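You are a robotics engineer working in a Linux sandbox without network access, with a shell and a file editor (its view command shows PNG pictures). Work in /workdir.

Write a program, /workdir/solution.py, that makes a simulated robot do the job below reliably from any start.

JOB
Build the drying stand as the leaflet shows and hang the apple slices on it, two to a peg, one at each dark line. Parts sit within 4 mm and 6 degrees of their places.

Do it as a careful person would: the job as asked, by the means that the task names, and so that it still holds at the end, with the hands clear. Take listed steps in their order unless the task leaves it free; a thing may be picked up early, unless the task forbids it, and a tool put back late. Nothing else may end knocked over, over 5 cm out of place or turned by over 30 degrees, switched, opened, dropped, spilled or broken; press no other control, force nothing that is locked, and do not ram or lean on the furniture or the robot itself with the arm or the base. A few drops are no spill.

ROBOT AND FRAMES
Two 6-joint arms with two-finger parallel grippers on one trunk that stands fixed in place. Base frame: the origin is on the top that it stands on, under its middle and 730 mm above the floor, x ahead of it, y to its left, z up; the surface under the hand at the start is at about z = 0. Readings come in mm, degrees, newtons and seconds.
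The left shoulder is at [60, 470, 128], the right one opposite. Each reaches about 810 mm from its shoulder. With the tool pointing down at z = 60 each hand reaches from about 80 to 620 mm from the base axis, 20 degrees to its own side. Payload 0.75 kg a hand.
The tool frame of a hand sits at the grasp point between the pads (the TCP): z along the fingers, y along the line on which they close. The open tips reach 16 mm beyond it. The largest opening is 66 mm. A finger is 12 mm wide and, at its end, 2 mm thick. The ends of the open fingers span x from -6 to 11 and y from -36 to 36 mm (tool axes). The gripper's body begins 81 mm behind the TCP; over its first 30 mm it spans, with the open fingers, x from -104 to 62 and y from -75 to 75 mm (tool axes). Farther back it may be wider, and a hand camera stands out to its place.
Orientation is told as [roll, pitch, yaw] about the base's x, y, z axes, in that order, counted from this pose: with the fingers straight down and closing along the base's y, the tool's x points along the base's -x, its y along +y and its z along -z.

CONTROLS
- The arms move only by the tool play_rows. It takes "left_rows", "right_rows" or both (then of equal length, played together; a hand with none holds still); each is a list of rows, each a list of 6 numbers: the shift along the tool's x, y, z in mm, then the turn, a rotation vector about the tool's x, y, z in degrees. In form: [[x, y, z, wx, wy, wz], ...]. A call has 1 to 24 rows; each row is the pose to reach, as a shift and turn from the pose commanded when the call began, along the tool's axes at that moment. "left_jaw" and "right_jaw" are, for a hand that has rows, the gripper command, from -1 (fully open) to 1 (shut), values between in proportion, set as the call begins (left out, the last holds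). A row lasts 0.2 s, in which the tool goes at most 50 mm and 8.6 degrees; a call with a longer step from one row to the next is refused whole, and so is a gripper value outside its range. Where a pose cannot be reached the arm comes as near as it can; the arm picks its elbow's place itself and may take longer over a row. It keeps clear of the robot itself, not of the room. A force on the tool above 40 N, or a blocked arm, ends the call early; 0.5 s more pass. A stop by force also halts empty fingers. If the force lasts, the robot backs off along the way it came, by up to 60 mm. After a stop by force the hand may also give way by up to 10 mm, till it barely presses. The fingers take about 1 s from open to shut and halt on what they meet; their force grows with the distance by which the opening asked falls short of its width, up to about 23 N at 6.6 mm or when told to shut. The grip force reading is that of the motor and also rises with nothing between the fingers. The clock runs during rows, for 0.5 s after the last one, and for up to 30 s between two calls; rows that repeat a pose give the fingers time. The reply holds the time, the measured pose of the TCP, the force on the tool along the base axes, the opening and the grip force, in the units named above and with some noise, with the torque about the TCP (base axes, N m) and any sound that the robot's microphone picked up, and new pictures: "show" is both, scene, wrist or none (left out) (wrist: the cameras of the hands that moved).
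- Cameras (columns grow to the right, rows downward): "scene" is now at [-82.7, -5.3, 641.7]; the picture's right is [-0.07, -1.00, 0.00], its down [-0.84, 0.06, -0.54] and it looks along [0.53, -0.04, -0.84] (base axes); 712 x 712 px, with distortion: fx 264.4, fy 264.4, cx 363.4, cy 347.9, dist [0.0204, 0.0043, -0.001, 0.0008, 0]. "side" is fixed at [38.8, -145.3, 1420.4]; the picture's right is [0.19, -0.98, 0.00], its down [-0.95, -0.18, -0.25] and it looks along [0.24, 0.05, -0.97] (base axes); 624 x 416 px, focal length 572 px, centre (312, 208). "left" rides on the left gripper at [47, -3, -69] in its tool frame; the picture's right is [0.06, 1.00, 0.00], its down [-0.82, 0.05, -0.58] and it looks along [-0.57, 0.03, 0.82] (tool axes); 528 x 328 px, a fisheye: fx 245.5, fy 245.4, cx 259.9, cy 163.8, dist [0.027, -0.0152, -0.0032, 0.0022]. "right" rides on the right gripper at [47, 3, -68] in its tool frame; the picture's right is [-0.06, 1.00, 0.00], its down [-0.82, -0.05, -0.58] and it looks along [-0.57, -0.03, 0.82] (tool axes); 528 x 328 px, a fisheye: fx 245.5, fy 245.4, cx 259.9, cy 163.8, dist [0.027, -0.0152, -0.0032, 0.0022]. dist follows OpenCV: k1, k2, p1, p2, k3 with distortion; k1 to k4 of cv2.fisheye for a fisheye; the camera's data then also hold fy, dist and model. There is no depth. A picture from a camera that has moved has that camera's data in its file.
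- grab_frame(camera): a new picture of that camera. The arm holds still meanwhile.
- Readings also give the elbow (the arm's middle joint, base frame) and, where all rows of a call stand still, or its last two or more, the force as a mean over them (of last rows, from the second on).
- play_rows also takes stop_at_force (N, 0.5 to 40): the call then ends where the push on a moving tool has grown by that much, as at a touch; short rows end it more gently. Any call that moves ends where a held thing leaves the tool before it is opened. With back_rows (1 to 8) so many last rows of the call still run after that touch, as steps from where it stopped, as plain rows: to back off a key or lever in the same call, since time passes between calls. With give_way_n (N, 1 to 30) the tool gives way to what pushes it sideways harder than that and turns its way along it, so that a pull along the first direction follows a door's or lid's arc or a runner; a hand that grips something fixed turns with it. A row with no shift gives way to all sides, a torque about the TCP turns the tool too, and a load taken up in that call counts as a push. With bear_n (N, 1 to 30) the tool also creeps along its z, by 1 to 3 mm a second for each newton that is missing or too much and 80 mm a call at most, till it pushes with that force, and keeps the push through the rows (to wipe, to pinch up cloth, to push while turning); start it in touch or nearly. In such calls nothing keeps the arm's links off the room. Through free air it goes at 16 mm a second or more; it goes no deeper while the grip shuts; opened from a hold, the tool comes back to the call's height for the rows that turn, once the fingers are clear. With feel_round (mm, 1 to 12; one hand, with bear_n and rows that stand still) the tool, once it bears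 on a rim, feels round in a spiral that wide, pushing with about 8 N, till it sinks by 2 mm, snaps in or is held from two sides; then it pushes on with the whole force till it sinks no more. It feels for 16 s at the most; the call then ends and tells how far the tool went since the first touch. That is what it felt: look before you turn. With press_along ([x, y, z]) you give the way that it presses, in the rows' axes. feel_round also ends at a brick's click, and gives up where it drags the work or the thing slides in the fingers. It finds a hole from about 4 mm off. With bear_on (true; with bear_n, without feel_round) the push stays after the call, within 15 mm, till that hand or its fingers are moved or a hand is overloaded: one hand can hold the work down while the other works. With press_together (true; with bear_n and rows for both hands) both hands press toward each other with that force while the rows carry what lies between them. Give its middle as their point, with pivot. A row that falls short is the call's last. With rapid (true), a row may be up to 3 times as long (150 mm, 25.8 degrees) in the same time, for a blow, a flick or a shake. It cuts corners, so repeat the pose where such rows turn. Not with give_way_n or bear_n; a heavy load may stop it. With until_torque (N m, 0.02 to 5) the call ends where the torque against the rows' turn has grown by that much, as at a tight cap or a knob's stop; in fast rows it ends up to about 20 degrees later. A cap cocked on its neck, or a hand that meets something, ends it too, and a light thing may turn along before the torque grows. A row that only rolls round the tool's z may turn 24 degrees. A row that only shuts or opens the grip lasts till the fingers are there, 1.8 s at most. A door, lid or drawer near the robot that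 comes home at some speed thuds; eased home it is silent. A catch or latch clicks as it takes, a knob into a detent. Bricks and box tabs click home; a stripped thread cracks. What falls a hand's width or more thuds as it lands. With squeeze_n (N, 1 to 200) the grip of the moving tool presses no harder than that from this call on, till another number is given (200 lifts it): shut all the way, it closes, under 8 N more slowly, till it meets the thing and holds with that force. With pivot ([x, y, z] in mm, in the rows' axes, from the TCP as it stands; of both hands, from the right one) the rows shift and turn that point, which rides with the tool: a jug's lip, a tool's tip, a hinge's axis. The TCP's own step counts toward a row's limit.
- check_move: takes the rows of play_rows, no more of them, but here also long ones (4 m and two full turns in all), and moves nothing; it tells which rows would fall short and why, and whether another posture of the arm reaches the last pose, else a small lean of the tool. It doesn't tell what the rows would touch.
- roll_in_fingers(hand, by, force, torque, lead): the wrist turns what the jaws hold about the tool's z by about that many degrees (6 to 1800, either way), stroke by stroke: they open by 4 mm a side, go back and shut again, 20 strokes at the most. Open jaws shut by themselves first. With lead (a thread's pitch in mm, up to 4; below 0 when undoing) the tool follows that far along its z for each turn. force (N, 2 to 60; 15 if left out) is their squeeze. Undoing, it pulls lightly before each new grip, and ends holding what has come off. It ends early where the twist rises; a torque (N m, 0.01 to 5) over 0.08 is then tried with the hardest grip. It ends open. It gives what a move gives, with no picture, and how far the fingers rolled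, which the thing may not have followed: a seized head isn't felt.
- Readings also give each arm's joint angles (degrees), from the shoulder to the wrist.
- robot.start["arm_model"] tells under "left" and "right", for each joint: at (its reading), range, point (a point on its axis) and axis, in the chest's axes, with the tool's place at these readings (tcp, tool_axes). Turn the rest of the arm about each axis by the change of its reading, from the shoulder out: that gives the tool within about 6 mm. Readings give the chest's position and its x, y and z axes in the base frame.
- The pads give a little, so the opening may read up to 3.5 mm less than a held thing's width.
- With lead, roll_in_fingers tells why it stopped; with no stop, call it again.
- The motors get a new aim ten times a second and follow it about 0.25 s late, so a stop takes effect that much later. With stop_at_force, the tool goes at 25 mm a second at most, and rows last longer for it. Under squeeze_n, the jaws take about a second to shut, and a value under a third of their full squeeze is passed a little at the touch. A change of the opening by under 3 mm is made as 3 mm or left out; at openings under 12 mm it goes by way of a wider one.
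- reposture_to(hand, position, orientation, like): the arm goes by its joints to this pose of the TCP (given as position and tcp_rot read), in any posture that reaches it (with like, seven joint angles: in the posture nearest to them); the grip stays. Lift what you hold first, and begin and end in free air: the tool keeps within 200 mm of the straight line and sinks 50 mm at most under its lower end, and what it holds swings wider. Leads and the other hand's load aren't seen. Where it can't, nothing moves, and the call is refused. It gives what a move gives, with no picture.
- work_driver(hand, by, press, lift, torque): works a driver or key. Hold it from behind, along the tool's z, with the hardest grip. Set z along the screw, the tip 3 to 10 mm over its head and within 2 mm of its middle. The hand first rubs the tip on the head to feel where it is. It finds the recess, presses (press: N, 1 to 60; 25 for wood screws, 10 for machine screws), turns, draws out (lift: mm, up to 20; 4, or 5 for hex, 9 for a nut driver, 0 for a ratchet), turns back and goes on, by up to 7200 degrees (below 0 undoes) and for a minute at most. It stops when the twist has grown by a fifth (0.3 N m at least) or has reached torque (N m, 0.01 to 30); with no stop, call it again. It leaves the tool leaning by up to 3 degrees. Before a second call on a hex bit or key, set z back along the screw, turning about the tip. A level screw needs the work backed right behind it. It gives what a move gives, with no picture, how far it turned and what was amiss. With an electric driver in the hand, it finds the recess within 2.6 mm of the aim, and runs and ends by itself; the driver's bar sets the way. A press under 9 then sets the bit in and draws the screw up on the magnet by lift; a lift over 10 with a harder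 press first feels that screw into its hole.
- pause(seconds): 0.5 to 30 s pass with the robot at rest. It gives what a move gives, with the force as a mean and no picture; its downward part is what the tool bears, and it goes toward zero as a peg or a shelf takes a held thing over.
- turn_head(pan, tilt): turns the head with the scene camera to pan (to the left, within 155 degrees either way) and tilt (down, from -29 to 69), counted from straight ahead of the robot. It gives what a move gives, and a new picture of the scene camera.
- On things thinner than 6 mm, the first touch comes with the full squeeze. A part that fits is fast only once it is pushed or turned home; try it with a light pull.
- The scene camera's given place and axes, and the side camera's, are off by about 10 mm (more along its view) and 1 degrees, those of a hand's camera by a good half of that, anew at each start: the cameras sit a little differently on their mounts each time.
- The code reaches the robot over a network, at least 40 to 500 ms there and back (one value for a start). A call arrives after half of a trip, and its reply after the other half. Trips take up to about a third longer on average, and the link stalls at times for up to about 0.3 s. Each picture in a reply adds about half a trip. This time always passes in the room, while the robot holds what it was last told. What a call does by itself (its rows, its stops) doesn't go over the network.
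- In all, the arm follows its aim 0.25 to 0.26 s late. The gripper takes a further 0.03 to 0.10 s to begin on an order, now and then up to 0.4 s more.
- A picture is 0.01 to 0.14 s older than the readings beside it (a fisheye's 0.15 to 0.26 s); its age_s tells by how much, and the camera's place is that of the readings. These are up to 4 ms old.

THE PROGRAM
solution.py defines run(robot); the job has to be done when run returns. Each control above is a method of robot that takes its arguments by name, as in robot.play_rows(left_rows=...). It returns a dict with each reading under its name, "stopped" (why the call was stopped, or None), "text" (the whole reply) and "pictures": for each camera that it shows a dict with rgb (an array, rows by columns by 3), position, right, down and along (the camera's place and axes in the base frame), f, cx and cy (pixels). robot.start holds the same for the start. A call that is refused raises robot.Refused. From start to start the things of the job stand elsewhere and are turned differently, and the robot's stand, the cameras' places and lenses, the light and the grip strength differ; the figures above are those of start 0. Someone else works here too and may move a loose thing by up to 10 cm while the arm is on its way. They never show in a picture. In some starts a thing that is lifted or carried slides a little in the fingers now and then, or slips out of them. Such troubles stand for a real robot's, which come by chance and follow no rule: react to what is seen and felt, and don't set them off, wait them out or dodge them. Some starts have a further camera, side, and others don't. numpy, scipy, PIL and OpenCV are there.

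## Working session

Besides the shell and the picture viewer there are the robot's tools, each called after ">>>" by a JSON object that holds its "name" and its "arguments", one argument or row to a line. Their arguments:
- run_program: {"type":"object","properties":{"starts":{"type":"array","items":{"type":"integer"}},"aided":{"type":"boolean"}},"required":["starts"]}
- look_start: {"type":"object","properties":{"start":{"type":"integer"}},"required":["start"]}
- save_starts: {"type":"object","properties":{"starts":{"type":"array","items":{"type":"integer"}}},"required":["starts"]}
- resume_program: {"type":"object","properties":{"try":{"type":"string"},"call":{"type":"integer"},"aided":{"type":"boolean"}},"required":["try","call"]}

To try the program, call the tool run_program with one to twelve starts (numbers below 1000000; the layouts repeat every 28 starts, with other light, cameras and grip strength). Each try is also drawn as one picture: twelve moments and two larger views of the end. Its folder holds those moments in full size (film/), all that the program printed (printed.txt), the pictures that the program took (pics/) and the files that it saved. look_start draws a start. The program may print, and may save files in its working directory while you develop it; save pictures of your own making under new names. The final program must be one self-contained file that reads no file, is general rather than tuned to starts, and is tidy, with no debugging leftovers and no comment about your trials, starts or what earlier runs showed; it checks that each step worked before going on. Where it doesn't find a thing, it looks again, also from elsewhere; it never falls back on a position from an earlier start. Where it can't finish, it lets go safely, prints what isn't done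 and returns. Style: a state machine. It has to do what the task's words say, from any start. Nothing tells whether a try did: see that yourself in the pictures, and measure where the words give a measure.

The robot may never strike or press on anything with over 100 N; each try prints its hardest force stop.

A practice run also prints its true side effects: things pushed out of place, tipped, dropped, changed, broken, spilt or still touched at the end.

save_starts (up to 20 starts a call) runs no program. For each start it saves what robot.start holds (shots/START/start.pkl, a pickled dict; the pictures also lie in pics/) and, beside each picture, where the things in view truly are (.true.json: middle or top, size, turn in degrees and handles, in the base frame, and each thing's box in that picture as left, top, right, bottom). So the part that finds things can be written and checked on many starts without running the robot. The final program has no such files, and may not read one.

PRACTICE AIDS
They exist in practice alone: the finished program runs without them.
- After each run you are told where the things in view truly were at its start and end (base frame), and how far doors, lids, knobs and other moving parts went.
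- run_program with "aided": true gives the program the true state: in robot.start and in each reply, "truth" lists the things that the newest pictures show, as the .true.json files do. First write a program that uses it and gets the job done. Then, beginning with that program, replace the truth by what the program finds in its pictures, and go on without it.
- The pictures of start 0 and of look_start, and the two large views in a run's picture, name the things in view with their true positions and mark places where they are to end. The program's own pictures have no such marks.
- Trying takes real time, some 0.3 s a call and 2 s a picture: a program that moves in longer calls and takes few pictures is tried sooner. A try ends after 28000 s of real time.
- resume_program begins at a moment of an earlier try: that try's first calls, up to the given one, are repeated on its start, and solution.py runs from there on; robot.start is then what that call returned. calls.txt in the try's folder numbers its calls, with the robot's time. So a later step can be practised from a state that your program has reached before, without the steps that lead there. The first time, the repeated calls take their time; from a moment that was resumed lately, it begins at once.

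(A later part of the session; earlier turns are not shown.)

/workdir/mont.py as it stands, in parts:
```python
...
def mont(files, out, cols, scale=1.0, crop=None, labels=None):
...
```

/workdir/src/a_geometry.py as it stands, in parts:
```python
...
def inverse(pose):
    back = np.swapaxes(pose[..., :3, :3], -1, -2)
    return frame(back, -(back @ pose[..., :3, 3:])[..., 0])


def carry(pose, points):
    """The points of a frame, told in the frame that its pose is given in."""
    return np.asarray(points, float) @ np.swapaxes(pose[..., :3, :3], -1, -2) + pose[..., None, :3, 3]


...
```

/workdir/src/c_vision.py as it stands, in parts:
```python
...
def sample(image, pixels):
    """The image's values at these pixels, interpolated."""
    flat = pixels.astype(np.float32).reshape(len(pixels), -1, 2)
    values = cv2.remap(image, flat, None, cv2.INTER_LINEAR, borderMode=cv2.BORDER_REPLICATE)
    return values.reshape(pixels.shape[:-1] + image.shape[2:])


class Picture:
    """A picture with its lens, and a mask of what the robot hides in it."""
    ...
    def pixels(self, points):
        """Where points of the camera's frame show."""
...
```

```bash
cd /workdir; cat src/c_vision.py src/d_world.py
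```

```text
from b_shapes import *

# ---------------------------------------------------------------- pictures and edges

def tint(rgb):
    logs = np.log(rgb + 5)
    return np.stack([logs[..., 0] - logs[..., 1], logs[..., 2] - logs[..., 1],
                     0.4 * np.log((rgb.mean(-1) + 5) / 88)], -1)


def sample(image, pixels):
    """The image's values at these pixels, interpolated."""
    flat = pixels.astype(np.float32).reshape(len(pixels), -1, 2)
    values = cv2.remap(image, flat, None, cv2.INTER_LINEAR, borderMode=cv2.BORDER_REPLICATE)
    return values.reshape(pixels.shape[:-1] + image.shape[2:])


class Picture:
    """A picture with its lens, and a mask of what the robot hides in it."""

    def __init__(self, data):
        self.rgb = np.asarray(data["rgb"], np.float32)
        self.focal = np.array([data["f"], data.get("fy", data["f"])])
        self.centre = np.array([data["cx"], data["cy"]])
        self.lens = np.array(data.get("dist", np.zeros(5)), float)
        self.fisheye = data.get("model") == "fisheye"
        left, _, right = np.linalg.svd(np.c_[data["right"], data["down"], data["along"]])
        self.pose = frame(left @ right, data["position"])
        self.hidden = np.zeros(self.rgb.shape[:2], np.uint8)
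        self.blurred = {}

    def tints(self, blur):
        if blur not in self.blurred:
            self.blurred[blur] = tint(cv2.GaussianBlur(self.rgb, (0, 0), blur)).astype(np.float32)
        return self.blurred[blur]

    def pixels(self, points):
        """Where points of the camera's frame show."""
        k = self.lens
        if self.fisheye:
            radius = np.linalg.norm(points[..., :2], axis=-1, keepdims=True) + 1e-9
            angle = np.arctan2(radius, points[..., 2:])
            flat = points[..., :2] / radius * angle * np.polyval([*k[3::-1], 1], np.minimum(angle, 1.3) ** 2)
        else:
            flat = points[..., :2] / np.maximum(points[..., 2:], 1e-3)
            square = np.minimum((flat ** 2).sum(-1, keepdims=True), 5)
            flat = (flat * (np.polyval([k[4], k[1], k[0], 1], square) + 2 * (flat @ k[[3, 2]])[..., None])
                    + square * k[[3, 2]])
        return flat * self.focal + self.centre

    def rays(self, pixels):
        flat = (pixels - self.centre) / self.focal
        for _ in range(5):
            size = np.linalg.norm(flat, axis=-1, keepdims=True) + 1e-9
            rays = np.concatenate([flat, size / np.tan(size) if self.fisheye else np.ones_like(size)], -1)
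            flat = flat + (pixels - self.pixels(rays)) / self.focal
        return unit(rays)

    def shows(self, points):
        """Which points of the camera's frame lie in the picture, clear of the mask."""
        pixels = self.pixels(points)
        clipped = np.clip(pixels, 4, np.array(self.hidden.shape[::-1]) - 5)
        inside = (points[..., Z] > 8) & (clipped == pixels).all(-1)
        if self.fisheye:
            inside &= np.linalg.norm(pixels - self.centre, axis=-1) < self.hidden.shape[1] / 2 - 12
        return inside & (self.hidden[clipped[..., 1].astype(int), clipped[..., 0].astype(int)] == 0)

    def hide_balls(self, centres, radii):
        distance = np.linalg.norm(centres, axis=1)
        near = (centres[:, Z] > 0.3 * distance) & (distance > radii)
        centres, radii = centres[near], radii[near]
        across = unit(np.cross(centres, (0.01, 1, 0)))
        angles = np.linspace(0, 2 * np.pi, 12, endpoint=False)[:, None, None]
        rims = centres + 1.1 * radii[:, None] * (np.cos(angles) * across + np.sin(angles) * np.cross(across, unit(centres)))
        for rim in np.swapaxes(self.pixels(rims), 0, 1):
            cv2.fillPoly(self.hidden, [np.clip(rim, -3000, 3000).astype(np.int32)], 1)

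    def hide_fingers(self, view, opening):
        mask = np.zeros_like(self.hidden)
        height, width = mask.shape
        for side, corners in itertools.product((-1, 1), FINGER_HIDES):
            corners = on_finger(corners, side, opening)
            rim = np.concatenate([np.linspace(a, b, 8) for a, b in zip(corners[:-1], corners[1:])])
            rim = self.pixels(carry(view, rim))
            rim = np.r_[rim, [(width / 2 + side * width, 2 * height), (rim[0, 0], 2 * height)]]
            cv2.fillPoly(mask, [rim.astype(np.int32)], 1)
        self.hidden |= cv2.dilate(mask, np.ones((7, 7), np.uint8))


def cast(bodies, rays, shrink=0):
    """For rays of the camera: the depth and the number of the first body met (-1 for none)."""
    depth, first = np.full(len(rays), np.inf), np.full(len(rays), -1)
    for number, (shape, view) in enumerate(bodies):
        middle = carry(view, [shape.middle])[0]
        near = np.nonzero(middle @ middle - np.maximum(rays @ middle, 0) ** 2 < shape.size ** 2)[0]
        if len(near):
            reach = shape.cast(inverse(view)[:3, 3], rays[near] @ view[:3, :3], shrink)
            closer = reach < depth[near]
            depth[near[closer]], first[near[closer]] = reach[closer], number
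    return depth, first


class Edges:
    """The edge points that a picture should show of the first bodies of a list.

    Each has a normal that points out of its colour, the step in tint expected across it,
    and its motion in the picture for a twist of its body.
    """

    def __init__(self, picture, bodies, count):
        self.picture = picture
        parts = [self.project(number, *bodies[number]) for number in range(count)]
        self.body, self.piece, colour, points, self.pixels, self.normal, marked, self.motion = [
            np.concatenate(column) for column in zip(*parts)]
        self.range = np.linalg.norm(points, axis=1)
        clear = cast(bodies, unit(points), 0.25)[0] > self.range - 0.3
        inner, outer = [cast(bodies, picture.rays(self.pixels + side * self.normal))[1] for side in (-1.5, 1.5)]
        flip = ~marked & (inner != self.body)
        self.normal[flip] *= -1
        clear &= ~flip | (outer == self.body)
        beyond = np.where(marked, self.body, np.where(flip, inner, outer))
        self.step = TINTS[colour] - TINTS[np.array([shape.colour for shape, _ in bodies] + [TABLE])[beyond]]
        for name in ("body", "piece", "pixels", "normal", "motion", "range", "step"):
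            setattr(self, name, getattr(self, name)[clear])
        self.contrast = np.linalg.norm(self.step, axis=1)
        self.across = np.einsum("ni,nij->nj", self.normal, self.motion)

    def project(self, number, shape, view):
        points, along, valid = shape.outline(inverse(view)[:3, 3])
        seen, rotation = carry(view, points), view[:3, :3]
        pixels = self.picture.pixels(seen)
        tangent = self.picture.pixels(seen + along @ rotation.T * 0.1) - pixels
        stride = np.maximum(1, np.round(0.25 / (np.linalg.norm(tangent, axis=1) + 1e-6))).astype(int)
        keep = valid & self.picture.shows(seen) & (np.arange(len(points)) % stride == 0)
        points, seen, pixels, inward = points[keep], seen[keep], pixels[keep], shape.inward[keep]
        slide = np.stack([self.picture.pixels(seen + 0.01 * axis) - pixels for axis in rotation.T], 2) / 0.01
        normal = unit(tangent[keep]) @ np.array([[0, 1.0], [-1, 0]])
        normal[np.einsum("ni,nij,nj->n", normal, slide, inward) > 0] *= -1
        return (np.full(len(points), number), shape.piece[keep] + 1000 * number, shape.colours[keep], seen, pixels,
                normal, inward.any(1), np.concatenate([slide, np.cross(points[:, None], slide)], 2))

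    def agreement(self, step):
        """From 0 to 1: how well steps in tint (points, tries, 3) fit the expected ones."""
        signed = np.einsum("nmc,nc->nm", step, self.step) / (0.45 * self.contrast ** 2 + 1e-6)[:, None]
        plain = np.exp(-(step[..., :2] ** 2).sum(-1) / 0.09)
        return np.where(self.contrast[:, None] > 0.1, np.clip(signed, 0, 1), plain)

    def measure(self, reach):
        """The offset along each normal to the best edge within reach, and that edge's strength."""
        steps = np.arange(-reach - 2.5, reach + 2.6, 0.5)
        tangent = self.normal @ np.array([[0, -1.0], [1, 0]])
        grid = (self.pixels[:, None, None] + steps[:, None, None] * self.normal[:, None, None]
                + np.array([-1.5, -0.5, 0.5, 1.5])[:, None] * tangent[:, None, None])
        profile = sample(self.picture.rgb, grid).mean(2)
        slope = np.linalg.norm(profile[:, 6:-2] - profile[:, 2:-6], axis=2)
        tints = tint(profile)
        strength = (slope * self.agreement(tints[:, :-8] - tints[:, 8:]))[:, 1:-1]
        before, at, after, steps = slope[:, :-2], slope[:, 1:-1], slope[:, 2:], steps[5:-5]
        strength = strength * ((at >= before) & (at > after))
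        best = (np.sqrt(strength) * np.exp(-(steps / reach) ** 2)).argmax(1)
        before, at, after, strength = [a[np.arange(len(best)), best] for a in (before, at, after, strength)]
        return steps[best] + np.clip((before - after) / np.minimum(before + after - 2 * at, -1e-6) / 4, -0.3, 0.3), strength

    def crowded(self):
        """Which points have a parallel edge close by that could be taken for them."""
        a, b = cKDTree(self.pixels).query_pairs(5.5, output_type="ndarray").T
        facing = (self.normal[a] * self.normal[b]).sum(1)
        apart = abs(((self.pixels[a] - self.pixels[b]) * self.normal[a]).sum(1))
        close = (abs(facing) > 0.9) & (apart > 0.8) & (apart < 3.5)
        crowded = np.zeros(len(self.pixels), bool)
        for one, other in ((a, b), (b, a)):
            alike = (self.step[one] * self.step[other]).sum(1) * facing > 0.3 * self.contrast[one] ** 2
            crowded[one[close & (alike | (self.contrast[one] < 0.1))]] = True
        return crowded

    def search(self, root):
        """Random search, from coarse to fine, for the bodies' twists; root @ root.T is their covariance."""
        pick = np.nonzero(self.contrast > 0.1)[0]
        pick = pick[::max(1, len(pick) // 200)]
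        if len(pick) < 8:
            return np.zeros(len(root))
        motion = self.motion[pick] @ root.reshape(-1, 6, len(root))[self.body[pick]]
        sizes, ways = np.linalg.eigh(np.einsum("nia,nib->ab", motion, motion) / len(pick))
        sizes, ways = np.sqrt(np.maximum(sizes[-7:], 1e-9)), ways[:, -7:]
        motion, normal = motion @ ways, self.normal[pick, None]
        expected = self.step[pick] / (0.6 * self.contrast[pick, None] ** 2)
        tries = np.r_[[0 * sizes], RANDOM.normal(0, 1.2, (1500, len(sizes)))]
        for scale in (8, 4, 4, 2, 2, 1, 1):
            if scale > sizes[-1]:
                continue
            tints = self.picture.tints(0.4 + 0.5 * scale)
            pixels = self.pixels[pick, None] + np.swapaxes(motion @ tries.T, 1, 2)
            step = sample(tints, pixels - (scale + 0.5) * normal) - sample(tints, pixels + (scale + 0.5) * normal)
            score = np.clip(np.einsum("nmc,nc->nm", step, expected), -0.3, 1).mean(0) - 0.004 * (tries ** 2).sum(1)
            best = tries[np.argsort(-score)[:20]]
            jitter = RANDOM.normal(size=(500, len(sizes))) * np.minimum(0.5, 0.45 * scale / sizes)
            tries = np.r_[best, np.repeat(best, 25, 0) + jitter]
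        return root @ ways @ tries[0]

    def information(self, offset, weight, count):
        """The normal equations for the bodies' twists. Each model edge may be off as a whole by a little."""
        rows = np.zeros((len(offset), count, 6))
        rows[np.arange(len(offset)), self.body] = self.across
        rows = np.c_[rows.reshape(len(offset), -1), offset]
        member = np.unique(self.piece)[:, None] == self.piece
        bias = 0.2 ** 2 + (0.12 * self.picture.focal[0] * member.sum(1) / (member @ self.range)) ** 2
        sums = member @ (rows * weight[:, None])
        normal = rows.T * weight @ rows - sums.T / (1 / bias + member @ weight) @ sums
        return normal[:-1, :-1], normal[:-1, -1]
from c_vision import *

# ---------------------------------------------------------------- what is known of the room

STRAY = spread(0.6, 0.15)
ARM_ERROR = np.r_[np.array([1, 1, 1, 1.3, 1.6, 2]) * DEG, np.full(12, 0.4 * DEG), np.full(6, 0.3),
                  1, 1, 1, np.full(3, 0.3 * DEG), np.sqrt(np.diag(STRAY))]
MODEL_ERROR = spread(0.08, 0.06)
IN_PLACE = 0.55


class World:
    """A Kalman filter over the arms' errors and the poses of cameras and things, each on its parent."""

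    def __init__(self):
        self.cov, self.slot = np.zeros((0, 0)), {}
        self.parent, self.seat = {}, {}
        self.head, self.joints, self.opening = np.eye(4), {}, {}
        self.error = {hand: np.zeros(len(ARM_ERROR)) for hand in HANDS}
        for hand in HANDS:
            self.reset(hand, np.diag(ARM_ERROR ** 2))

    def reset(self, name, cov):
        if name not in self.slot:
            self.slot[name] = slice(len(self.cov), len(self.cov) + len(cov))
            self.cov = np.pad(self.cov, (0, len(cov)))
        slot = self.slot[name]
        self.cov[slot] = self.cov[:, slot] = 0
        self.cov[slot, slot] = cov

    def put(self, name, parent, seat, cov):
        """Takes it that a thing sits so on its parent (None for the table)."""
        self.parent[name], self.seat[name] = parent, seat
        self.reset(name, cov)

    def loosen(self, name, cov):
        end = self.slot[name].stop
        self.cov[end - 6:end, end - 6:end] += cov

    def forget(self, name):
        for child in self.children(name):
            self.forget(child)
        del self.parent[name], self.seat[name]

    def children(self, name):
        return [child for child in self.things() if self.parent[child] == name]

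    def family(self, name):
        return [name] + [member for child in self.children(name) for member in self.family(child)]

    def things(self):
        return [name for name in self.seat if kind_of(name) in SHAPES]

    def read_joints(self, hand, joints):
        """The arm's unmodelled error fades, and a new one grows, as it moves on."""
        if hand in self.joints:
            distance, angle = gap(forward(hand, self.joints[hand]), forward(hand, joints))
            kept, end = np.exp(-(distance + 3.5 * angle) / 150), self.slot[hand].stop
            self.error[hand] = np.r_[self.error[hand][:-6], kept * self.error[hand][-6:]]
            self.cov[end - 6:end] *= kept
            self.cov[:, end - 6:end] *= kept
            self.loosen(hand, (1 - kept ** 2) * STRAY)
        self.joints[hand] = joints

    @staticmethod
    def error_terms(hand, joints):
        return np.hstack([np.diag(term) for term in (np.ones(6), np.sin(joints), np.cos(joints), sag(hand, joints))])

    def true_tool(self, hand, joints):
        """Where the tool truly is when the joints read so."""
        error, stand = self.error[hand], shift(*SHOULDER[hand])
        tool = forward(hand, joints + self.error_terms(hand, joints) @ error[:-12])
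        return stand @ twist(error[-12:-6]) @ inverse(stand) @ tool @ twist(error[-6:])

    def joints_for(self, hand, tool):
        """What the joints must read for the tool to be truly there."""
        joints = solve(hand, tool)
        for _ in range(4):
            step = np.linalg.solve(jacobian(hand, joints) + 1e-9 * np.eye(6),
                                   untwist(inverse(self.true_tool(hand, joints)) @ tool))
            joints = joints + np.clip(step, -0.3, 0.3)
        return joints

    def pose(self, name):
        if name in HANDS:
            return self.true_tool(name, self.joints[name])
        if name in (None, "head"):
            return self.head if name else np.eye(4)
        return self.pose(self.parent[name]) @ self.seat[name]

    def poses(self, names):
        known = {}

        def pose(name):
            if name not in known:
                known[name] = pose(self.parent[name]) @ self.seat[name] if name in self.seat else self.pose(name)
            return known[name]

        return [pose(name) for name in names]

    def sensitivity(self, name):
        """The twist of a pose, in its own frame, for each error of the filter."""
        if name in self.seat:
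            matrix = adjoint(inverse(self.seat[name])) @ self.sensitivity(self.parent[name])
            matrix[:, self.slot[name]] = np.eye(6)
            return matrix
        matrix = np.zeros((6, len(self.cov)))
        if name in HANDS:
            joints = self.joints[name]
            stand = inverse(forward(name, joints)) @ shift(*SHOULDER[name])
            matrix[:, self.slot[name]] = np.c_[jacobian(name, joints) @ self.error_terms(name, joints),
                                               adjoint(stand), np.eye(6)]
        return matrix

    def relative_sensitivity(self, names, base):
        own, (base_pose, *poses) = self.sensitivity(base), self.poses([base] + names)
        return np.concatenate([self.sensitivity(name) - adjoint(inverse(pose) @ base_pose) @ own
                               for name, pose in zip(names, poses)])

    def doubt(self, name, base, point=(0, 0, 0)):
        """Standard deviations of a thing's point and of its turn (degrees) in its own axes, as seen from base."""
        matrix = adjoint(shift(*np.negative(point))) @ self.relative_sensitivity([name], base)
        return np.sqrt(np.diag(matrix @ self.cov @ matrix.T)) / np.repeat([1, DEG], 3)

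    def state(self):
        return dict(self.parent), dict(self.seat), dict(self.error), dict(self.slot), self.cov.copy()

    def restore(self, state):
        *tables, cov = state
        self.parent, self.seat, self.error, self.slot = map(dict, tables)
        self.cov = cov.copy()

    def correct(self, state, change):
        _, seats, errors, _, _ = state
        self.seat = {name: seat @ twist(change[self.slot[name]]) for name, seat in seats.items()}
        self.error = {hand: error + change[self.slot[hand]] for hand, error in errors.items()}

    def bodies(self, camera, names):
        """Shapes and poses in the camera's frame: first those named, then all that may hide them."""
        names = names + [name for name in self.things() if name not in names]
        eye, *poses = self.poses([camera] + names)
        return [(open_fingers_shape(self.opening[name]) if name in HANDS else SHAPES[kind_of(name)], inverse(eye) @ pose)
                for name, pose in zip(names, poses)]

    def match(self, camera, picture, names, least=IN_PLACE):
        """Fits the things to the picture and learns from those that show where they should.

        Returns, for each thing with enough of its edges in view, the share of them that was found.
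        """
        start, count = self.state(), len(names)
        matrix = self.relative_sensitivity(names, camera)
        prior = matrix @ self.cov @ matrix.T + np.kron(np.eye(count), MODEL_ERROR)
        edges = Edges(picture, self.bodies(camera, names), count)
        if len(edges.body) < 8:
            return {}
        firmness = np.linalg.inv(prior)
        gain = self.cov @ matrix.T @ firmness
        change, support, trusted = gain @ edges.search(np.linalg.cholesky(prior)), {}, np.ones(count)
        for reach in (5, 3, 2, 2):
            self.correct(start, change)
            edges = Edges(picture, self.bodies(camera, names), count)
            if len(edges.body) < 8:
                self.restore(start)
                return {}
            offset, strength = edges.measure(reach)
            worth = np.minimum(strength / 25, 1) ** 2 * np.where(edges.crowded(), 0.1, 1) / 0.5 ** 2
            so_far, residual = matrix @ change, offset
            for _ in range(4):
                weight = worth * trusted[edges.body] / (1 + (residual / (0.3 * reach)) ** 2) ** 1.5
                normal, right = edges.information(offset, weight, count)
                twists = np.linalg.solve(normal + firmness, right + normal @ so_far)
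                residual = offset - (edges.across * (twists - so_far).reshape(count, 6)[edges.body]).sum(1)
            change = gain @ twists
            if reach == 2:
                due = np.bincount(edges.body, np.clip(edges.contrast / 0.35, 0.1, 1), count)
                found = np.clip(edges.contrast / 0.35, 0.1, 1) * (abs(residual) < 1.2) * (strength > 10)
                share = np.bincount(edges.body, found, count) / np.maximum(due, 1e-6)
                trusted = (share >= least) * trusted
                support = {name: share[i] for i, name in enumerate(names) if due[i] >= 6}
        self.correct(start, change)
        self.cov = self.cov - gain @ (prior - np.linalg.inv(normal + firmness)) @ gain.T
        self.cov = (self.cov + self.cov.T) / 2
        return support
```

```bash
cd /workdir; cat dev/base.py; echo ------; cat dev/dv.py dev/lay.py dev/t14.py mont.py solution.py; ls runs runs/010_start0 runs/006_start0 shots/0 shots/0/pics
```

```text
import numpy as np, pickle
from scipy.spatial.transform import Rotation as Rot
R0=np.diag([-1.,1,-1])
def rpy(r): return Rot.from_euler('xyz',r,degrees=True).as_matrix()@R0
def T(R,p):
    M=np.eye(4);M[:3,:3]=R;M[:3,3]=p;return M
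def inv(M): return T(M[:3,:3].T,-M[:3,:3].T@M[:3,3])
def pose(r,h): return T(rpy(r[h+'_tcp_rot']),r[h+'_position'])
def rv(R): return Rot.from_matrix(R).as_rotvec()
def ex(v): return Rot.from_rotvec(v).as_matrix()
class X:
    def __init__(s,robot):
        s.r=robot; s.last=robot.start; s.log=[('start',{},s.strip(robot.start))]
        s.cmd={h:pose(s.last,h) for h in('left','right')}
    def strip(s,r): return {k:v for k,v in r.items()}
    def call(s,name,**k):
        r=getattr(s.r,name)(**k); s.log.append((name,k,s.strip(r)))
        if 'left_position' in r: s.last=r
        return r
    def go(s,h,M,step=35,ang=7,hold=0,**k):
        A=s.cmd[h]; D=inv(A)@M; w=rv(D[:3,:3])
        n=int(max(1,np.ceil(np.linalg.norm(D[:3,3])/step),np.ceil(np.degrees(np.linalg.norm(w))/ang)))
        P=[A@T(ex(w*i/n),D[:3,3]*i/n) for i in range(1,n+1)]+[M]*hold
        while P:
            part,P=P[:24],P[24:]
            rows=[]
            for Q in part:
                E=inv(s.cmd[h])@Q; rows.append([*map(float,E[:3,3]),*map(float,np.degrees(rv(E[:3,:3])))])
            kk=dict(k)
            if P: kk.pop('show',None)
            r=s.call('play_rows',**{h+'_rows':rows},**kk)
            s.cmd[h]=part[-1]
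            if r['stopped']: print('STOP',r['stopped']);break
        return r
    def save(s,n='log.pkl'): pickle.dump(s.log,open(n,'wb'))
def camlook(eye,target,up,h):
    """tool pose with the camera at eye, looking at target; picture's up = up"""
    sg=1 if h=='left' else -1
    C=np.array([[0.06*sg,1,0],[-0.82,0.05*sg,-0.58],[-0.57,0.03*sg,0.82]]).T
    u,_,vt=np.linalg.svd(C);C=u@vt
    a=np.array(target,float)-eye;a/=np.linalg.norm(a)
    d=-np.array(up,float);d-=a*(a@d);d/=np.linalg.norm(d)
    return T(np.c_[np.cross(d,a),d,a],eye)@inv(T(C,[47,-3*sg,-69]))
class Cam:
    def __init__(s,p,M=None):
        s.p=p; s.rgb=p['rgb']; s.f=p['f']; s.fy=p.get('fy',p['f']); s.c=np.array([p['cx'],p['cy']])
        s.model=p.get('model'); s.d=np.array(p.get('dist',[0]*5),float)
        if M is None:
            u,_,vt=np.linalg.svd(np.c_[p['right'],p['down'],p['along']]); M=T(u@vt,p['position'])
        s.M=M
    def pix(s,P):
        P=np.asarray(P,float); d=s.d
        if s.model=='fisheye':
            r=np.hypot(P[...,0],P[...,1])+1e-9; t=np.arctan2(r,P[...,2]); t2=t*t
            k=t*(1+t2*(d[0]+t2*(d[1]+t2*(d[2]+t2*d[3]))))/r
            x,y=P[...,0]*k,P[...,1]*k
        else:
            z=np.maximum(P[...,2],1e-3);x,y=P[...,0]/z,P[...,1]/z; r2=x*x+y*y
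            k=1+r2*(d[0]+r2*(d[1]+r2*d[4]))
            x,y=x*k+2*d[2]*x*y+d[3]*(r2+2*x*x),y*k+d[2]*(r2+2*y*y)+2*d[3]*x*y
        return np.stack([x*s.f,y*s.fy],-1)+s.c
    def proj(s,P): return s.pix((np.asarray(P,float)-s.M[:3,3])@s.M[:3,:3])
    def rayc(s,uv):
        uv=np.asarray(uv,float); m=(uv-s.c)/[s.f,s.fy]; d=s.d
        if s.model=='fisheye':
            r=np.linalg.norm(m,axis=-1)+1e-9; t=r.copy()
            for _ in range(8):
                t2=t*t; t=r/(1+t2*(d[0]+t2*(d[1]+t2*(d[2]+t2*d[3]))))
            return np.concatenate([m*(np.sin(t)/r)[...,None],np.cos(t)[...,None]],-1)
        q=m.copy()
        for _ in range(12):
            v=np.concatenate([q,np.ones_like(q[...,:1])],-1); q=q+(uv-s.pix(v))/[s.f,s.fy]*0.8
        v=np.concatenate([q,np.ones_like(q[...,:1])],-1)
        return v/np.linalg.norm(v,axis=-1,keepdims=True)
    def ray(s,uv): return s.rayc(uv)@s.M[:3,:3].T
    def plane(s,uv,z=0):
        r=s.ray(uv); return s.M[:3,3]+r*((z-s.M[2,3])/r[...,2])[...,None]
def Rz(a): c,s=np.cos(a),np.sin(a); return np.array([[c,-s,0],[s,c,0],[0,0,1.]])
def Ry(a): c,s=np.cos(a),np.sin(a); return np.array([[c,0,s],[0,1.,0],[-s,0,c]])
def Rx(a): c,s=np.cos(a),np.sin(a); return np.array([[1.,0,0],[0,c,-s],[0,s,c]])
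LO=np.radians([-175,-104,2,-175,-105,-175]);HI=np.radians([175,70,178,175,126,175])
TOOL=np.array([[0,0,1.],[0,1,0],[-1,0,0]])
def joints(r,h): return np.radians(np.delete(r[h+'_joint angles'],2))
def fk(h,q,G=(300,59.55,300,199.8,128.)):
    sg=1 if h=='right' else -1
    p=np.array([60,-470.*sg,G[4]]);R=Rz(sg*q[0])@Ry(q[1])
    p=p+R@[G[1],0,G[0]];R=R@Ry(q[2]-np.pi/2)
    p=p+R@[G[2],0,0];R=R@Rx(sg*q[3])@Ry(q[4])@Rx(sg*q[5])
    return T(R@TOOL,p+R[:,0]*G[3])
def ik(h,M,near=None,G=(300,59.55,300,199.8,128.)):
    sg=1 if h=='right' else -1
    w=M[:3,3]-M[:3,2]*G[3]-[60,-470.*sg,G[4]]
    a=np.hypot(G[0],G[1]);off=np.arctan2(G[1],G[0]);d=np.linalg.norm(w)
    c=(d*d-a*a-G[2]**2)/(2*a*G[2])
    if abs(c)>1: return None
    e=np.arccos(c);az=np.arctan2(w[1],w[0])
    q1=np.arctan2(np.hypot(w[0],w[1]),w[2])-np.arctan2(G[2]*np.sin(e),a+G[2]*c)-off
    q2=e+off
    W=(Rz(az)@Ry(q1+q2-np.pi/2)).T@M[:3,:3]@TOOL.T
    b=np.arccos(np.clip(W[0,0],-1,1));r=np.arctan2(W[1,0],-W[2,0]);t=np.arctan2(W[0,1],W[0,2])
    wrap=lambda x:(x+np.pi)%(2*np.pi)-np.pi
    S=[np.array([sg*az,q1,q2,sg*r,b,sg*t]),np.array([sg*az,q1,q2,sg*wrap(r+np.pi),-b,sg*wrap(t+np.pi)])]
    if near is None: return S[0]
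    return min(S,key=lambda q:abs(q[3]-near[3]))
def feasible(h,M,near=None,m=3):
    q=ik(h,M,near)
    return q is not None and np.all(q>LO+np.radians(m)) and np.all(q<HI-np.radians(m)) and q[2]>np.radians(24)
class X2(X):
    def rep(s,h,M):
        e=Rot.from_matrix(M[:3,:3]@R0).as_euler('xyz',degrees=True)
        q=np.degrees(ik(h,M))
        r=s.call('reposture_to',hand=h,position=[float(v) for v in M[:3,3]],orientation=[float(v) for v in e],like=[float(v) for v in np.insert(q,2,0)])
        s.cmd[h]=M; s.log[-1][1]['cmd']=M; return r
    def go(s,h,M,**k):
        if not feasible(h,M): print('infeasible',h,M[:3,3].round(),None if ik(h,M) is None else np.degrees(ik(h,M)).round()); return s.last
        r=X.go(s,h,M,**k); s.log[-1][1]['cmd']=M
        bad=[kk for kk in r if 'out of reach' in kk]
        if bad or r['stopped']:
            print(bad and r[bad[0]]); s.cmd[h]=pose(r,h)
        return r
    def via(s,h,M,z,**k):
        A=s.cmd[h].copy();A[2,3]=max(A[2,3],z);B=M.copy();B[2,3]=max(B[2,3],z)
        if not feasible(h,M): print('infeasible',h,M[:3,3].round(),None if ik(h,M) is None else np.degrees(ik(h,M)).round()); return s.last
        s.go(h,A);s.go(h,B);return s.go(h,M,**k)
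def around(c,az,el,dist,h,lift=12):
    """camera at azimuth az / elevation el from c, c is shown `lift` degrees above the picture's middle"""
    a,e=np.radians([az,el]);c=np.array(c,float)
    eye=c+dist*np.array([np.cos(a)*np.cos(e),np.sin(a)*np.cos(e),np.sin(e)])
    e2=e-np.radians(lift); d=-np.array([np.cos(a)*np.cos(e2),np.sin(a)*np.cos(e2),np.sin(e2)])
    up=-np.array([-np.cos(a)*np.sin(e2),-np.sin(a)*np.sin(e2),np.cos(e2)])
    return camlook(eye,eye+d,up,h)
------
import sys,pickle,time;sys.path[:0]=['/workdir/src','/workdir']
from d_world import *
from mont import mont
np.set_printoptions(precision=2,suppress=True,linewidth=200)
def overlay(W,cam,pic,names,sc=1.5):
    im=(255*(pic.rgb[...,::-1]/255.)**.75).astype(np.uint8);im[pic.hidden>0]=im[pic.hidden>0]//2+np.array([50,0,50],np.uint8)
    im=cv2.resize(im,None,fx=sc,fy=sc,interpolation=cv2.INTER_CUBIC)
    if names:
        e=Edges(pic,W.bodies(cam,names),len(names))
        if len(e.body):
          off,st=e.measure(2)
          for p,o,s,c in zip(e.pixels,off,st,e.contrast):
            cv2.circle(im,tuple(((p+.5)*sc*16-8).astype(int)),int(8+sc*3),(0,255,0) if abs(o)<1.2 and s>10 else (0,0,255) if c>.1 else (255,128,0),-1,cv2.LINE_AA,4)
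    return im
def tool(r,h): return frame(Rotation.from_euler('xyz',r[h+'_tcp_rot'],degrees=True).as_matrix(),r[h+'_position'])@TOOL_DOWN
def at(x,y,yaw,z=0): return shift(x,y,z)@turn(Z,yaw*DEG)
def show(M): return np.r_[M[:3,3],Rotation.from_matrix(M[:3,:3]).as_euler('xyz',degrees=True)]
import json,glob,numpy as np
def layout(n):
    D={}
    for f in sorted(glob.glob(f'/workdir/shots/{n}/pics/*.true.json')):
        for t in json.load(open(f))['things']:
            L=D.setdefault(t['name'],[])
            if all(np.linalg.norm(np.subtract(t['centre'],u['centre']))>3 for u in L): L.append(t)
    return D
if __name__=='__main__':
  for n in range(28):
    D=layout(n);f=D['drying stand foot'][0];a=np.radians(f['yaw']);R=np.array([[np.cos(a),-np.sin(a)],[np.sin(a),np.cos(a)]])
    far=[np.linalg.norm(f['centre'][:2]+R@[x,-80]-[60,-470]) for x in(-125,-45,45,125)];far2=[np.linalg.norm(f['centre'][:2]+R@[x,30]-[60,-470]) for x in(-125,125)]
    s=lambda k:' '.join('%4d,%4d,%4d'%(*t['centre'][:2],t['yaw']) for t in D.get(k,[])[:1]).ljust(14)
    print('%2d'%n,'F',s('drying stand foot'),'M',s('forked mast'),'B',s('cross bar'),'rest',s('peg rest'),'rack',s([k for k in D if 'rack' in k or 'slice r' in k or 'holder' in k][0]) if any('rack' in k for k in D) else '', 'L',*[s(k) for k in D if 'leaf' in k or 'instr' in k],np.round(far),np.round(far2))
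  print(D.keys())
from dv import *
L=pickle.load(open('/workdir/runs/006_start4/log.pkl','rb'));W=World();s=L[0][2]
for h in HANDS: W.read_joints(h,solve(h,tool(s,h)));W.opening[h]=66
ims=[]
for h in HANDS:
    p=Picture(s['pictures'][h]);W.put(h+' camera',h,inverse(tool(s,h))@p.pose,spread((3.6,3.6,6.5),.4));C=W.seat[h+' camera']
    print(W.match(h+' camera',p,[h]),show(inverse(C)@W.seat[h+' camera']),W.doubt(h+' camera',h));ims.append(overlay(W,h+' camera',p,[h],1))
flat=spread((12,12,.1),(.05,.05,3))
for n,M in dict(foot=at(467,-132,-2),mast=at(226,223,-19),bar=at(159,-98,71,15),rest=at(315,101,-86),rack=at(422,-341,-94)).items(): W.put(n,None,M@twist(np.r_[RANDOM.normal(0,8,2),0,0,0,RANDOM.normal(0,.03)]),flat)
for i,x in enumerate(REST_SLOTS): W.put(f'peg{i}','rest',shift(x,55,27),spread((1.5,3,.3),(.2,.01,1.2)))
for i,(x,y) in enumerate(RACK_SLOTS): W.put(f'slice{i}','rack',shift(x,y,38),spread((1,1,.3),(2,.01,1)))
V=[(h,r,p) for n,k,r in L[1:] for h,p in r.get('pictures',{}).items() if h!='scene']
for j,(h,r,d) in enumerate(V[:32]):
    for g in HANDS: W.read_joints(g,solve(g,tool(r,g)))
    p=Picture(d);cam=h+' camera';p.hide_fingers(inverse(W.seat[cam]),r[h+'_grip_width']);o={};t=time.time()
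    for n in('foot','bar','rack','rest','mast'): o.update(W.match(cam,p,W.family(n)))
    print(j,'%.1fs'%(time.time()-t),' '.join(f'{k}:{v:.2f}' for k,v in o.items() if k[-1] not in '34567'))
    ims.append(overlay(W,cam,p,W.things(),1))
for n in W.things(): print(n,show(W.pose(n)),show(W.seat[n]) if W.parent[n] else '')
for h in HANDS: print(W.error[h][:6]/DEG)
mont([ims[i] for i in(0,1,2,6,9,12,15,17,24,26,29,32)],'/workdir/v/a.png',3,1.2)
import sys, cv2, numpy as np
def mont(files, out, cols, scale=1.0, crop=None, labels=None):
    ims=[]
    for i,f in enumerate(files):
        im=cv2.imread(f) if isinstance(f,str) else f
        if crop: im=im[crop[1]:crop[3],crop[0]:crop[2]]
        im=cv2.resize(im,None,fx=scale,fy=scale,interpolation=cv2.INTER_CUBIC if scale>1 else cv2.INTER_AREA)
        lab=labels[i] if labels else (f[-28:] if isinstance(f,str) else str(i))
        cv2.putText(im,lab,(3,12),0,0.4,(0,0,0),3);cv2.putText(im,lab,(3,12),0,0.4,(0,255,255),1)
        ims.append(im)
    h=max(i.shape[0] for i in ims); w=max(i.shape[1] for i in ims)
    rows=(len(ims)+cols-1)//cols
    M=np.zeros((rows*h,cols*w,3),np.uint8)
    for k,im in enumerate(ims):
        M[(k//cols)*h:(k//cols)*h+im.shape[0],(k%cols)*w:(k%cols)*w+im.shape[1]]=im
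    cv2.imwrite(out,M)
if __name__=='__main__':
    mont(sys.argv[4:],sys.argv[1],int(sys.argv[2]),float(sys.argv[3]))
import sys,os
sys.path.insert(0,'/workdir/dev')
from base import *
def run(robot):
    x=X2(robot)
    x.rep('left',T(rpy([0,0,0]),[280,600,280]));x.rep('right',T(rpy([0,0,0]),[280,-640,280]))
    x.call('turn_head',pan=0,tilt=63)
    x.save()
runs:
003_start6
004_start6
005_start6
006_start4
007_start12
008_start12
009_start12
010_start0
010_start1
010_start13
010_start15
010_start16
010_start17
010_start18
010_start19
010_start2
010_start3
010_start7
010_start9

runs/010_start0:
calls.txt
film
film.png
log.pkl
pics
printed.txt
solution.py

shots/0:
pics
start.pkl

shots/0/pics:
000_left.json
000_left.png
000_left.true.json
000_right.json
000_right.png
000_right.true.json
000_scene.json
000_scene.png
000_scene.true.json
000_side.json
000_side.png
000_side.true.jsonls: cannot access 'runs/006_start0': No such file or directory
```

View /workdir/start0/pics/000_scene.png

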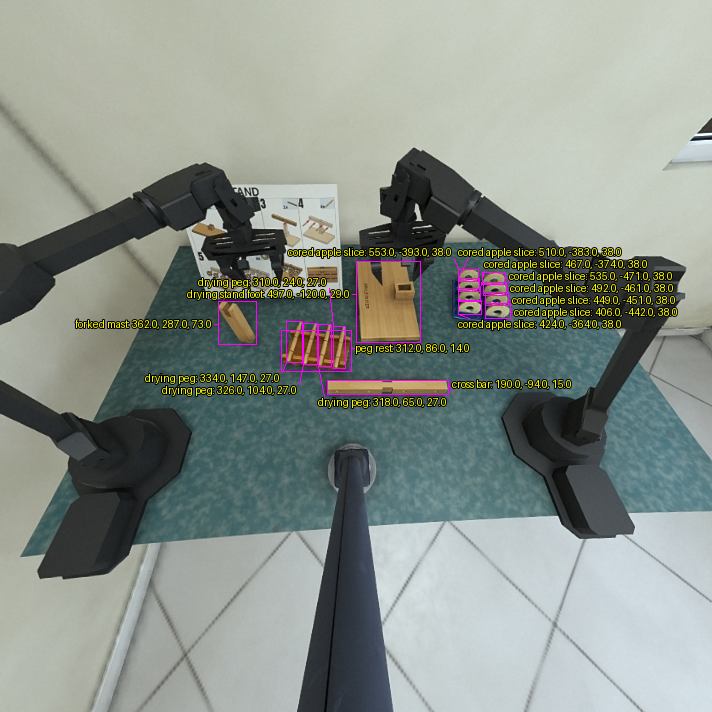

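```bash
cd /workdir; cat > dev/t15.py <<'E'
from dv import *
ims=[]
for n in (0,1,2,3,7,9,13,15,16,17,18,19):
    L=pickle.load(open(f'/workdir/runs/010_start{n}/log.pkl','rb'))
    p=Picture(L[-1][2]['pictures']['scene'])
    xs,ys=np.meshgrid(np.arange(780,-140,-2.5),np.arange(700,-700,-2.5),indexing='ij')
    P=np.stack([xs,ys,0*xs+15],-1).reshape(-1,3)
    px=p.pixels(carry(inverse(p.pose),P)).reshape(xs.shape+(2,))
    ims.append(sample(p.rgb,px)[...,::-1].astype(np.uint8).copy())
mont(ims,'/workdir/v/a.png',3,1)
print({k:(v if k!='rgb' else v.shape) for k,v in L[-1][2]['pictures']['scene'].items()})
print([k for k in L[0][2]]);print(L[0][2]['pictures'].keys())
E
cd dev; python t15.py; python lay.py
```

```text
{'position': array([-90.1,   0.1, 634.7]), 'right': array([ 0., -1.,  0.]), 'down': array([-0.89, -0.  , -0.45]), 'along': array([ 0.45,  0.  , -0.89]), 'f': 271.7, 'cx': 363.4, 'cy': 347.9, 'fy': 271.6, 'dist': array([ 0.02,  0.  , -0.  ,  0.  ,  0.  ]), 'model': 'radial', 'age_s': 0.031, 'rgb': (712, 712, 3)}
['stopped', 'text', 'clock', 'left_position', 'left_tcp_rot', 'left_wrist_force', 'left_torque', 'left_grip_width', 'left_grasp_force', 'left_joint angles', 'left_elbow', 'right_position', 'right_tcp_rot', 'right_wrist_force', 'right_torque', 'right_grip_width', 'right_grasp_force', 'right_joint angles', 'right_elbow', 'chest position', 'chest axes', 'head pan, tilt', 'pictures', 'arm_model']
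dict_keys(['scene', 'right', 'left', 'side'])
 0 F  497,-120, 180 M  362, 287, 162 B  190, -94,  88 rest  312,  86,-101 rack  L [708. 646. 582. 531.] [647. 447.]
 1 F  461,-122, -97 M  141,  21, 158 B  267,-101, 112 rest  408, 163,-116 rack  L [588. 519. 445. 385.] [647. 470.]
 2 F  476,-133,-176 M  125, -63, -44 B  111,-272, -39 rest  303, 130,-123 rack  L [684. 619. 552. 498.] [628. 418.]
 3 F  479,-190,   3 M  261,  34, 120 B  120,-219,  82 rest  347, 202, -80 rack  L [356. 427. 510. 586.] [422. 628.]
 4 F  467,-132,  -2 M  226, 223, -19 B  159, -98,  71 rest  315, 101, -86 rack  L [383. 443. 517. 587.] [468. 645.]
 5 F  413,-188,-179 M  309,  42, -89 B  175,-134, -75 rest  340, 187, -55 rack  L [600. 537. 474. 425.] [542. 339.]
 6 F  444,-126, -84 M  198, -37, 137 B  276,-271,  85 rest  398, 190,-105 rack  L [544. 484. 424. 381.] [619. 482.]
 7 F  392,-165, 166 M  260, 261,  73 B  138,-165, -90 rest  389,  90,-113 rack  L [590. 542. 500. 473.] [509. 368.]
 8 F  533,-207,-167 M  202, -94, 135 B  298,-125, -93 rest  383, 194, -94 rack  L [685. 610. 528. 457.] [656. 413.]
 9 F  455,-136, -95 M  277, 116, -81 B  151, -53, -85 rest  463, 154,-107 rack  L [568. 501. 430. 374.] [631. 463.]
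10 F  441, -90, -94 M  305, 167,   2 B  222, -65,  98 rest                rack  408,-422, -99 L [597. 527. 453. 392.] [655. 475.]
11 F  423,-174, 179 M  172, 107, -65 B  112,-122, -87 rest  317, 128, -89 rack  L [616. 555. 494. 448.] [554. 358.]
12 F  315,-176, -88 M  129,  -4,  40 B   46,-124,-164 rest  349, 108, -96 rack  L [450. 378. 303. 245.] [505. 336.]
13 F  353,-129,  86 M  253, 102, 168 B  111,   2,  99 rest                rack  360,-483, -58 L [421. 470. 535. 598.] [335. 541.]
14 F  397,-158, 104 M  170, 111,   3 B  208,-209,-102 rest  401, 138, -75 rack  L [492. 514. 551. 594.] [385. 509.]
15 F  552,-181,-173 M  230,-189,-164 B  305,  21,-174 rest  417, 167,-118 rack  L [717. 646. 568. 503.] [678. 445.]
16 F  342, -53,   0 M   53, 269,  83 B   -6, 131, 161 rest                rack  L  484, 383, -97 [372. 412. 470. 528.] [474. 605.]
17 F  363,-134, -96 M  438, 259, -89 B  166, -81, 101 rest                rack  L  578, 119, -90 [525. 451. 371. 304.] [573. 382.]
18 F  460,-133, -90 M  212,-168, -37 B  316,-181, -83 rest  384, 167, -91 rack  L [562. 498. 433. 384.] [631. 479.]
19 F  528,-124,  -2 M  347, 283,-116 B  187,-255, 121 rest  340, 104,-122 rack  L [435. 498. 575. 646.] [513. 701.]
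20 F  392,-114,  96 M  154,-118, 151 B  238,-103, -93 rest                rack  443,-411, -65 L [488. 525. 577. 631.] [389. 558.]
21 F  441,-151, -87 M  298,   8, -78 B  205,-149,  98 rest  453, 131, -77 rack  L [529. 468. 406. 362.] [602. 461.]
22 F  434,-222,   8 M  269, 158,  43 B  398, -48,-177 rest  462, 119, -83 rack  L [302. 377. 464. 542.] [358. 575.]
23 F  403,-136,  87 M  206, -50,  20 B  234,-449,  89 rest  387, 158, -87 rack  L [464. 508. 567. 625.] [372. 560.]
24 F  429,-169, 174 M   56,-130, -70 B  157, -94, -94 rest  271, 190, -60 rack  L [622. 565. 509. 468.] [554. 373.]
25 F  568,-225,-171 M  461, -71,-177 B  215, -85, -80 rest  393, 158, -73 rack  L [708. 633. 551. 481.] [678. 436.]
26 F  558,-209,-163 M  260,  55, -59 B  348, 112,  84 rest  455, 115, -87 rack  L [702. 625. 540. 465.] [682. 434.]
27 F  307, -44, -90 M   56, 111, 135 B  111, -81,-105 rest                rack  301,-387, -75 L [576. 500. 416. 344.] [617. 409.]
dict_keys(['drying stand foot', 'forked mast', 'cross bar', 'drying peg', 'cored apple slice', 'slice rack'])
```

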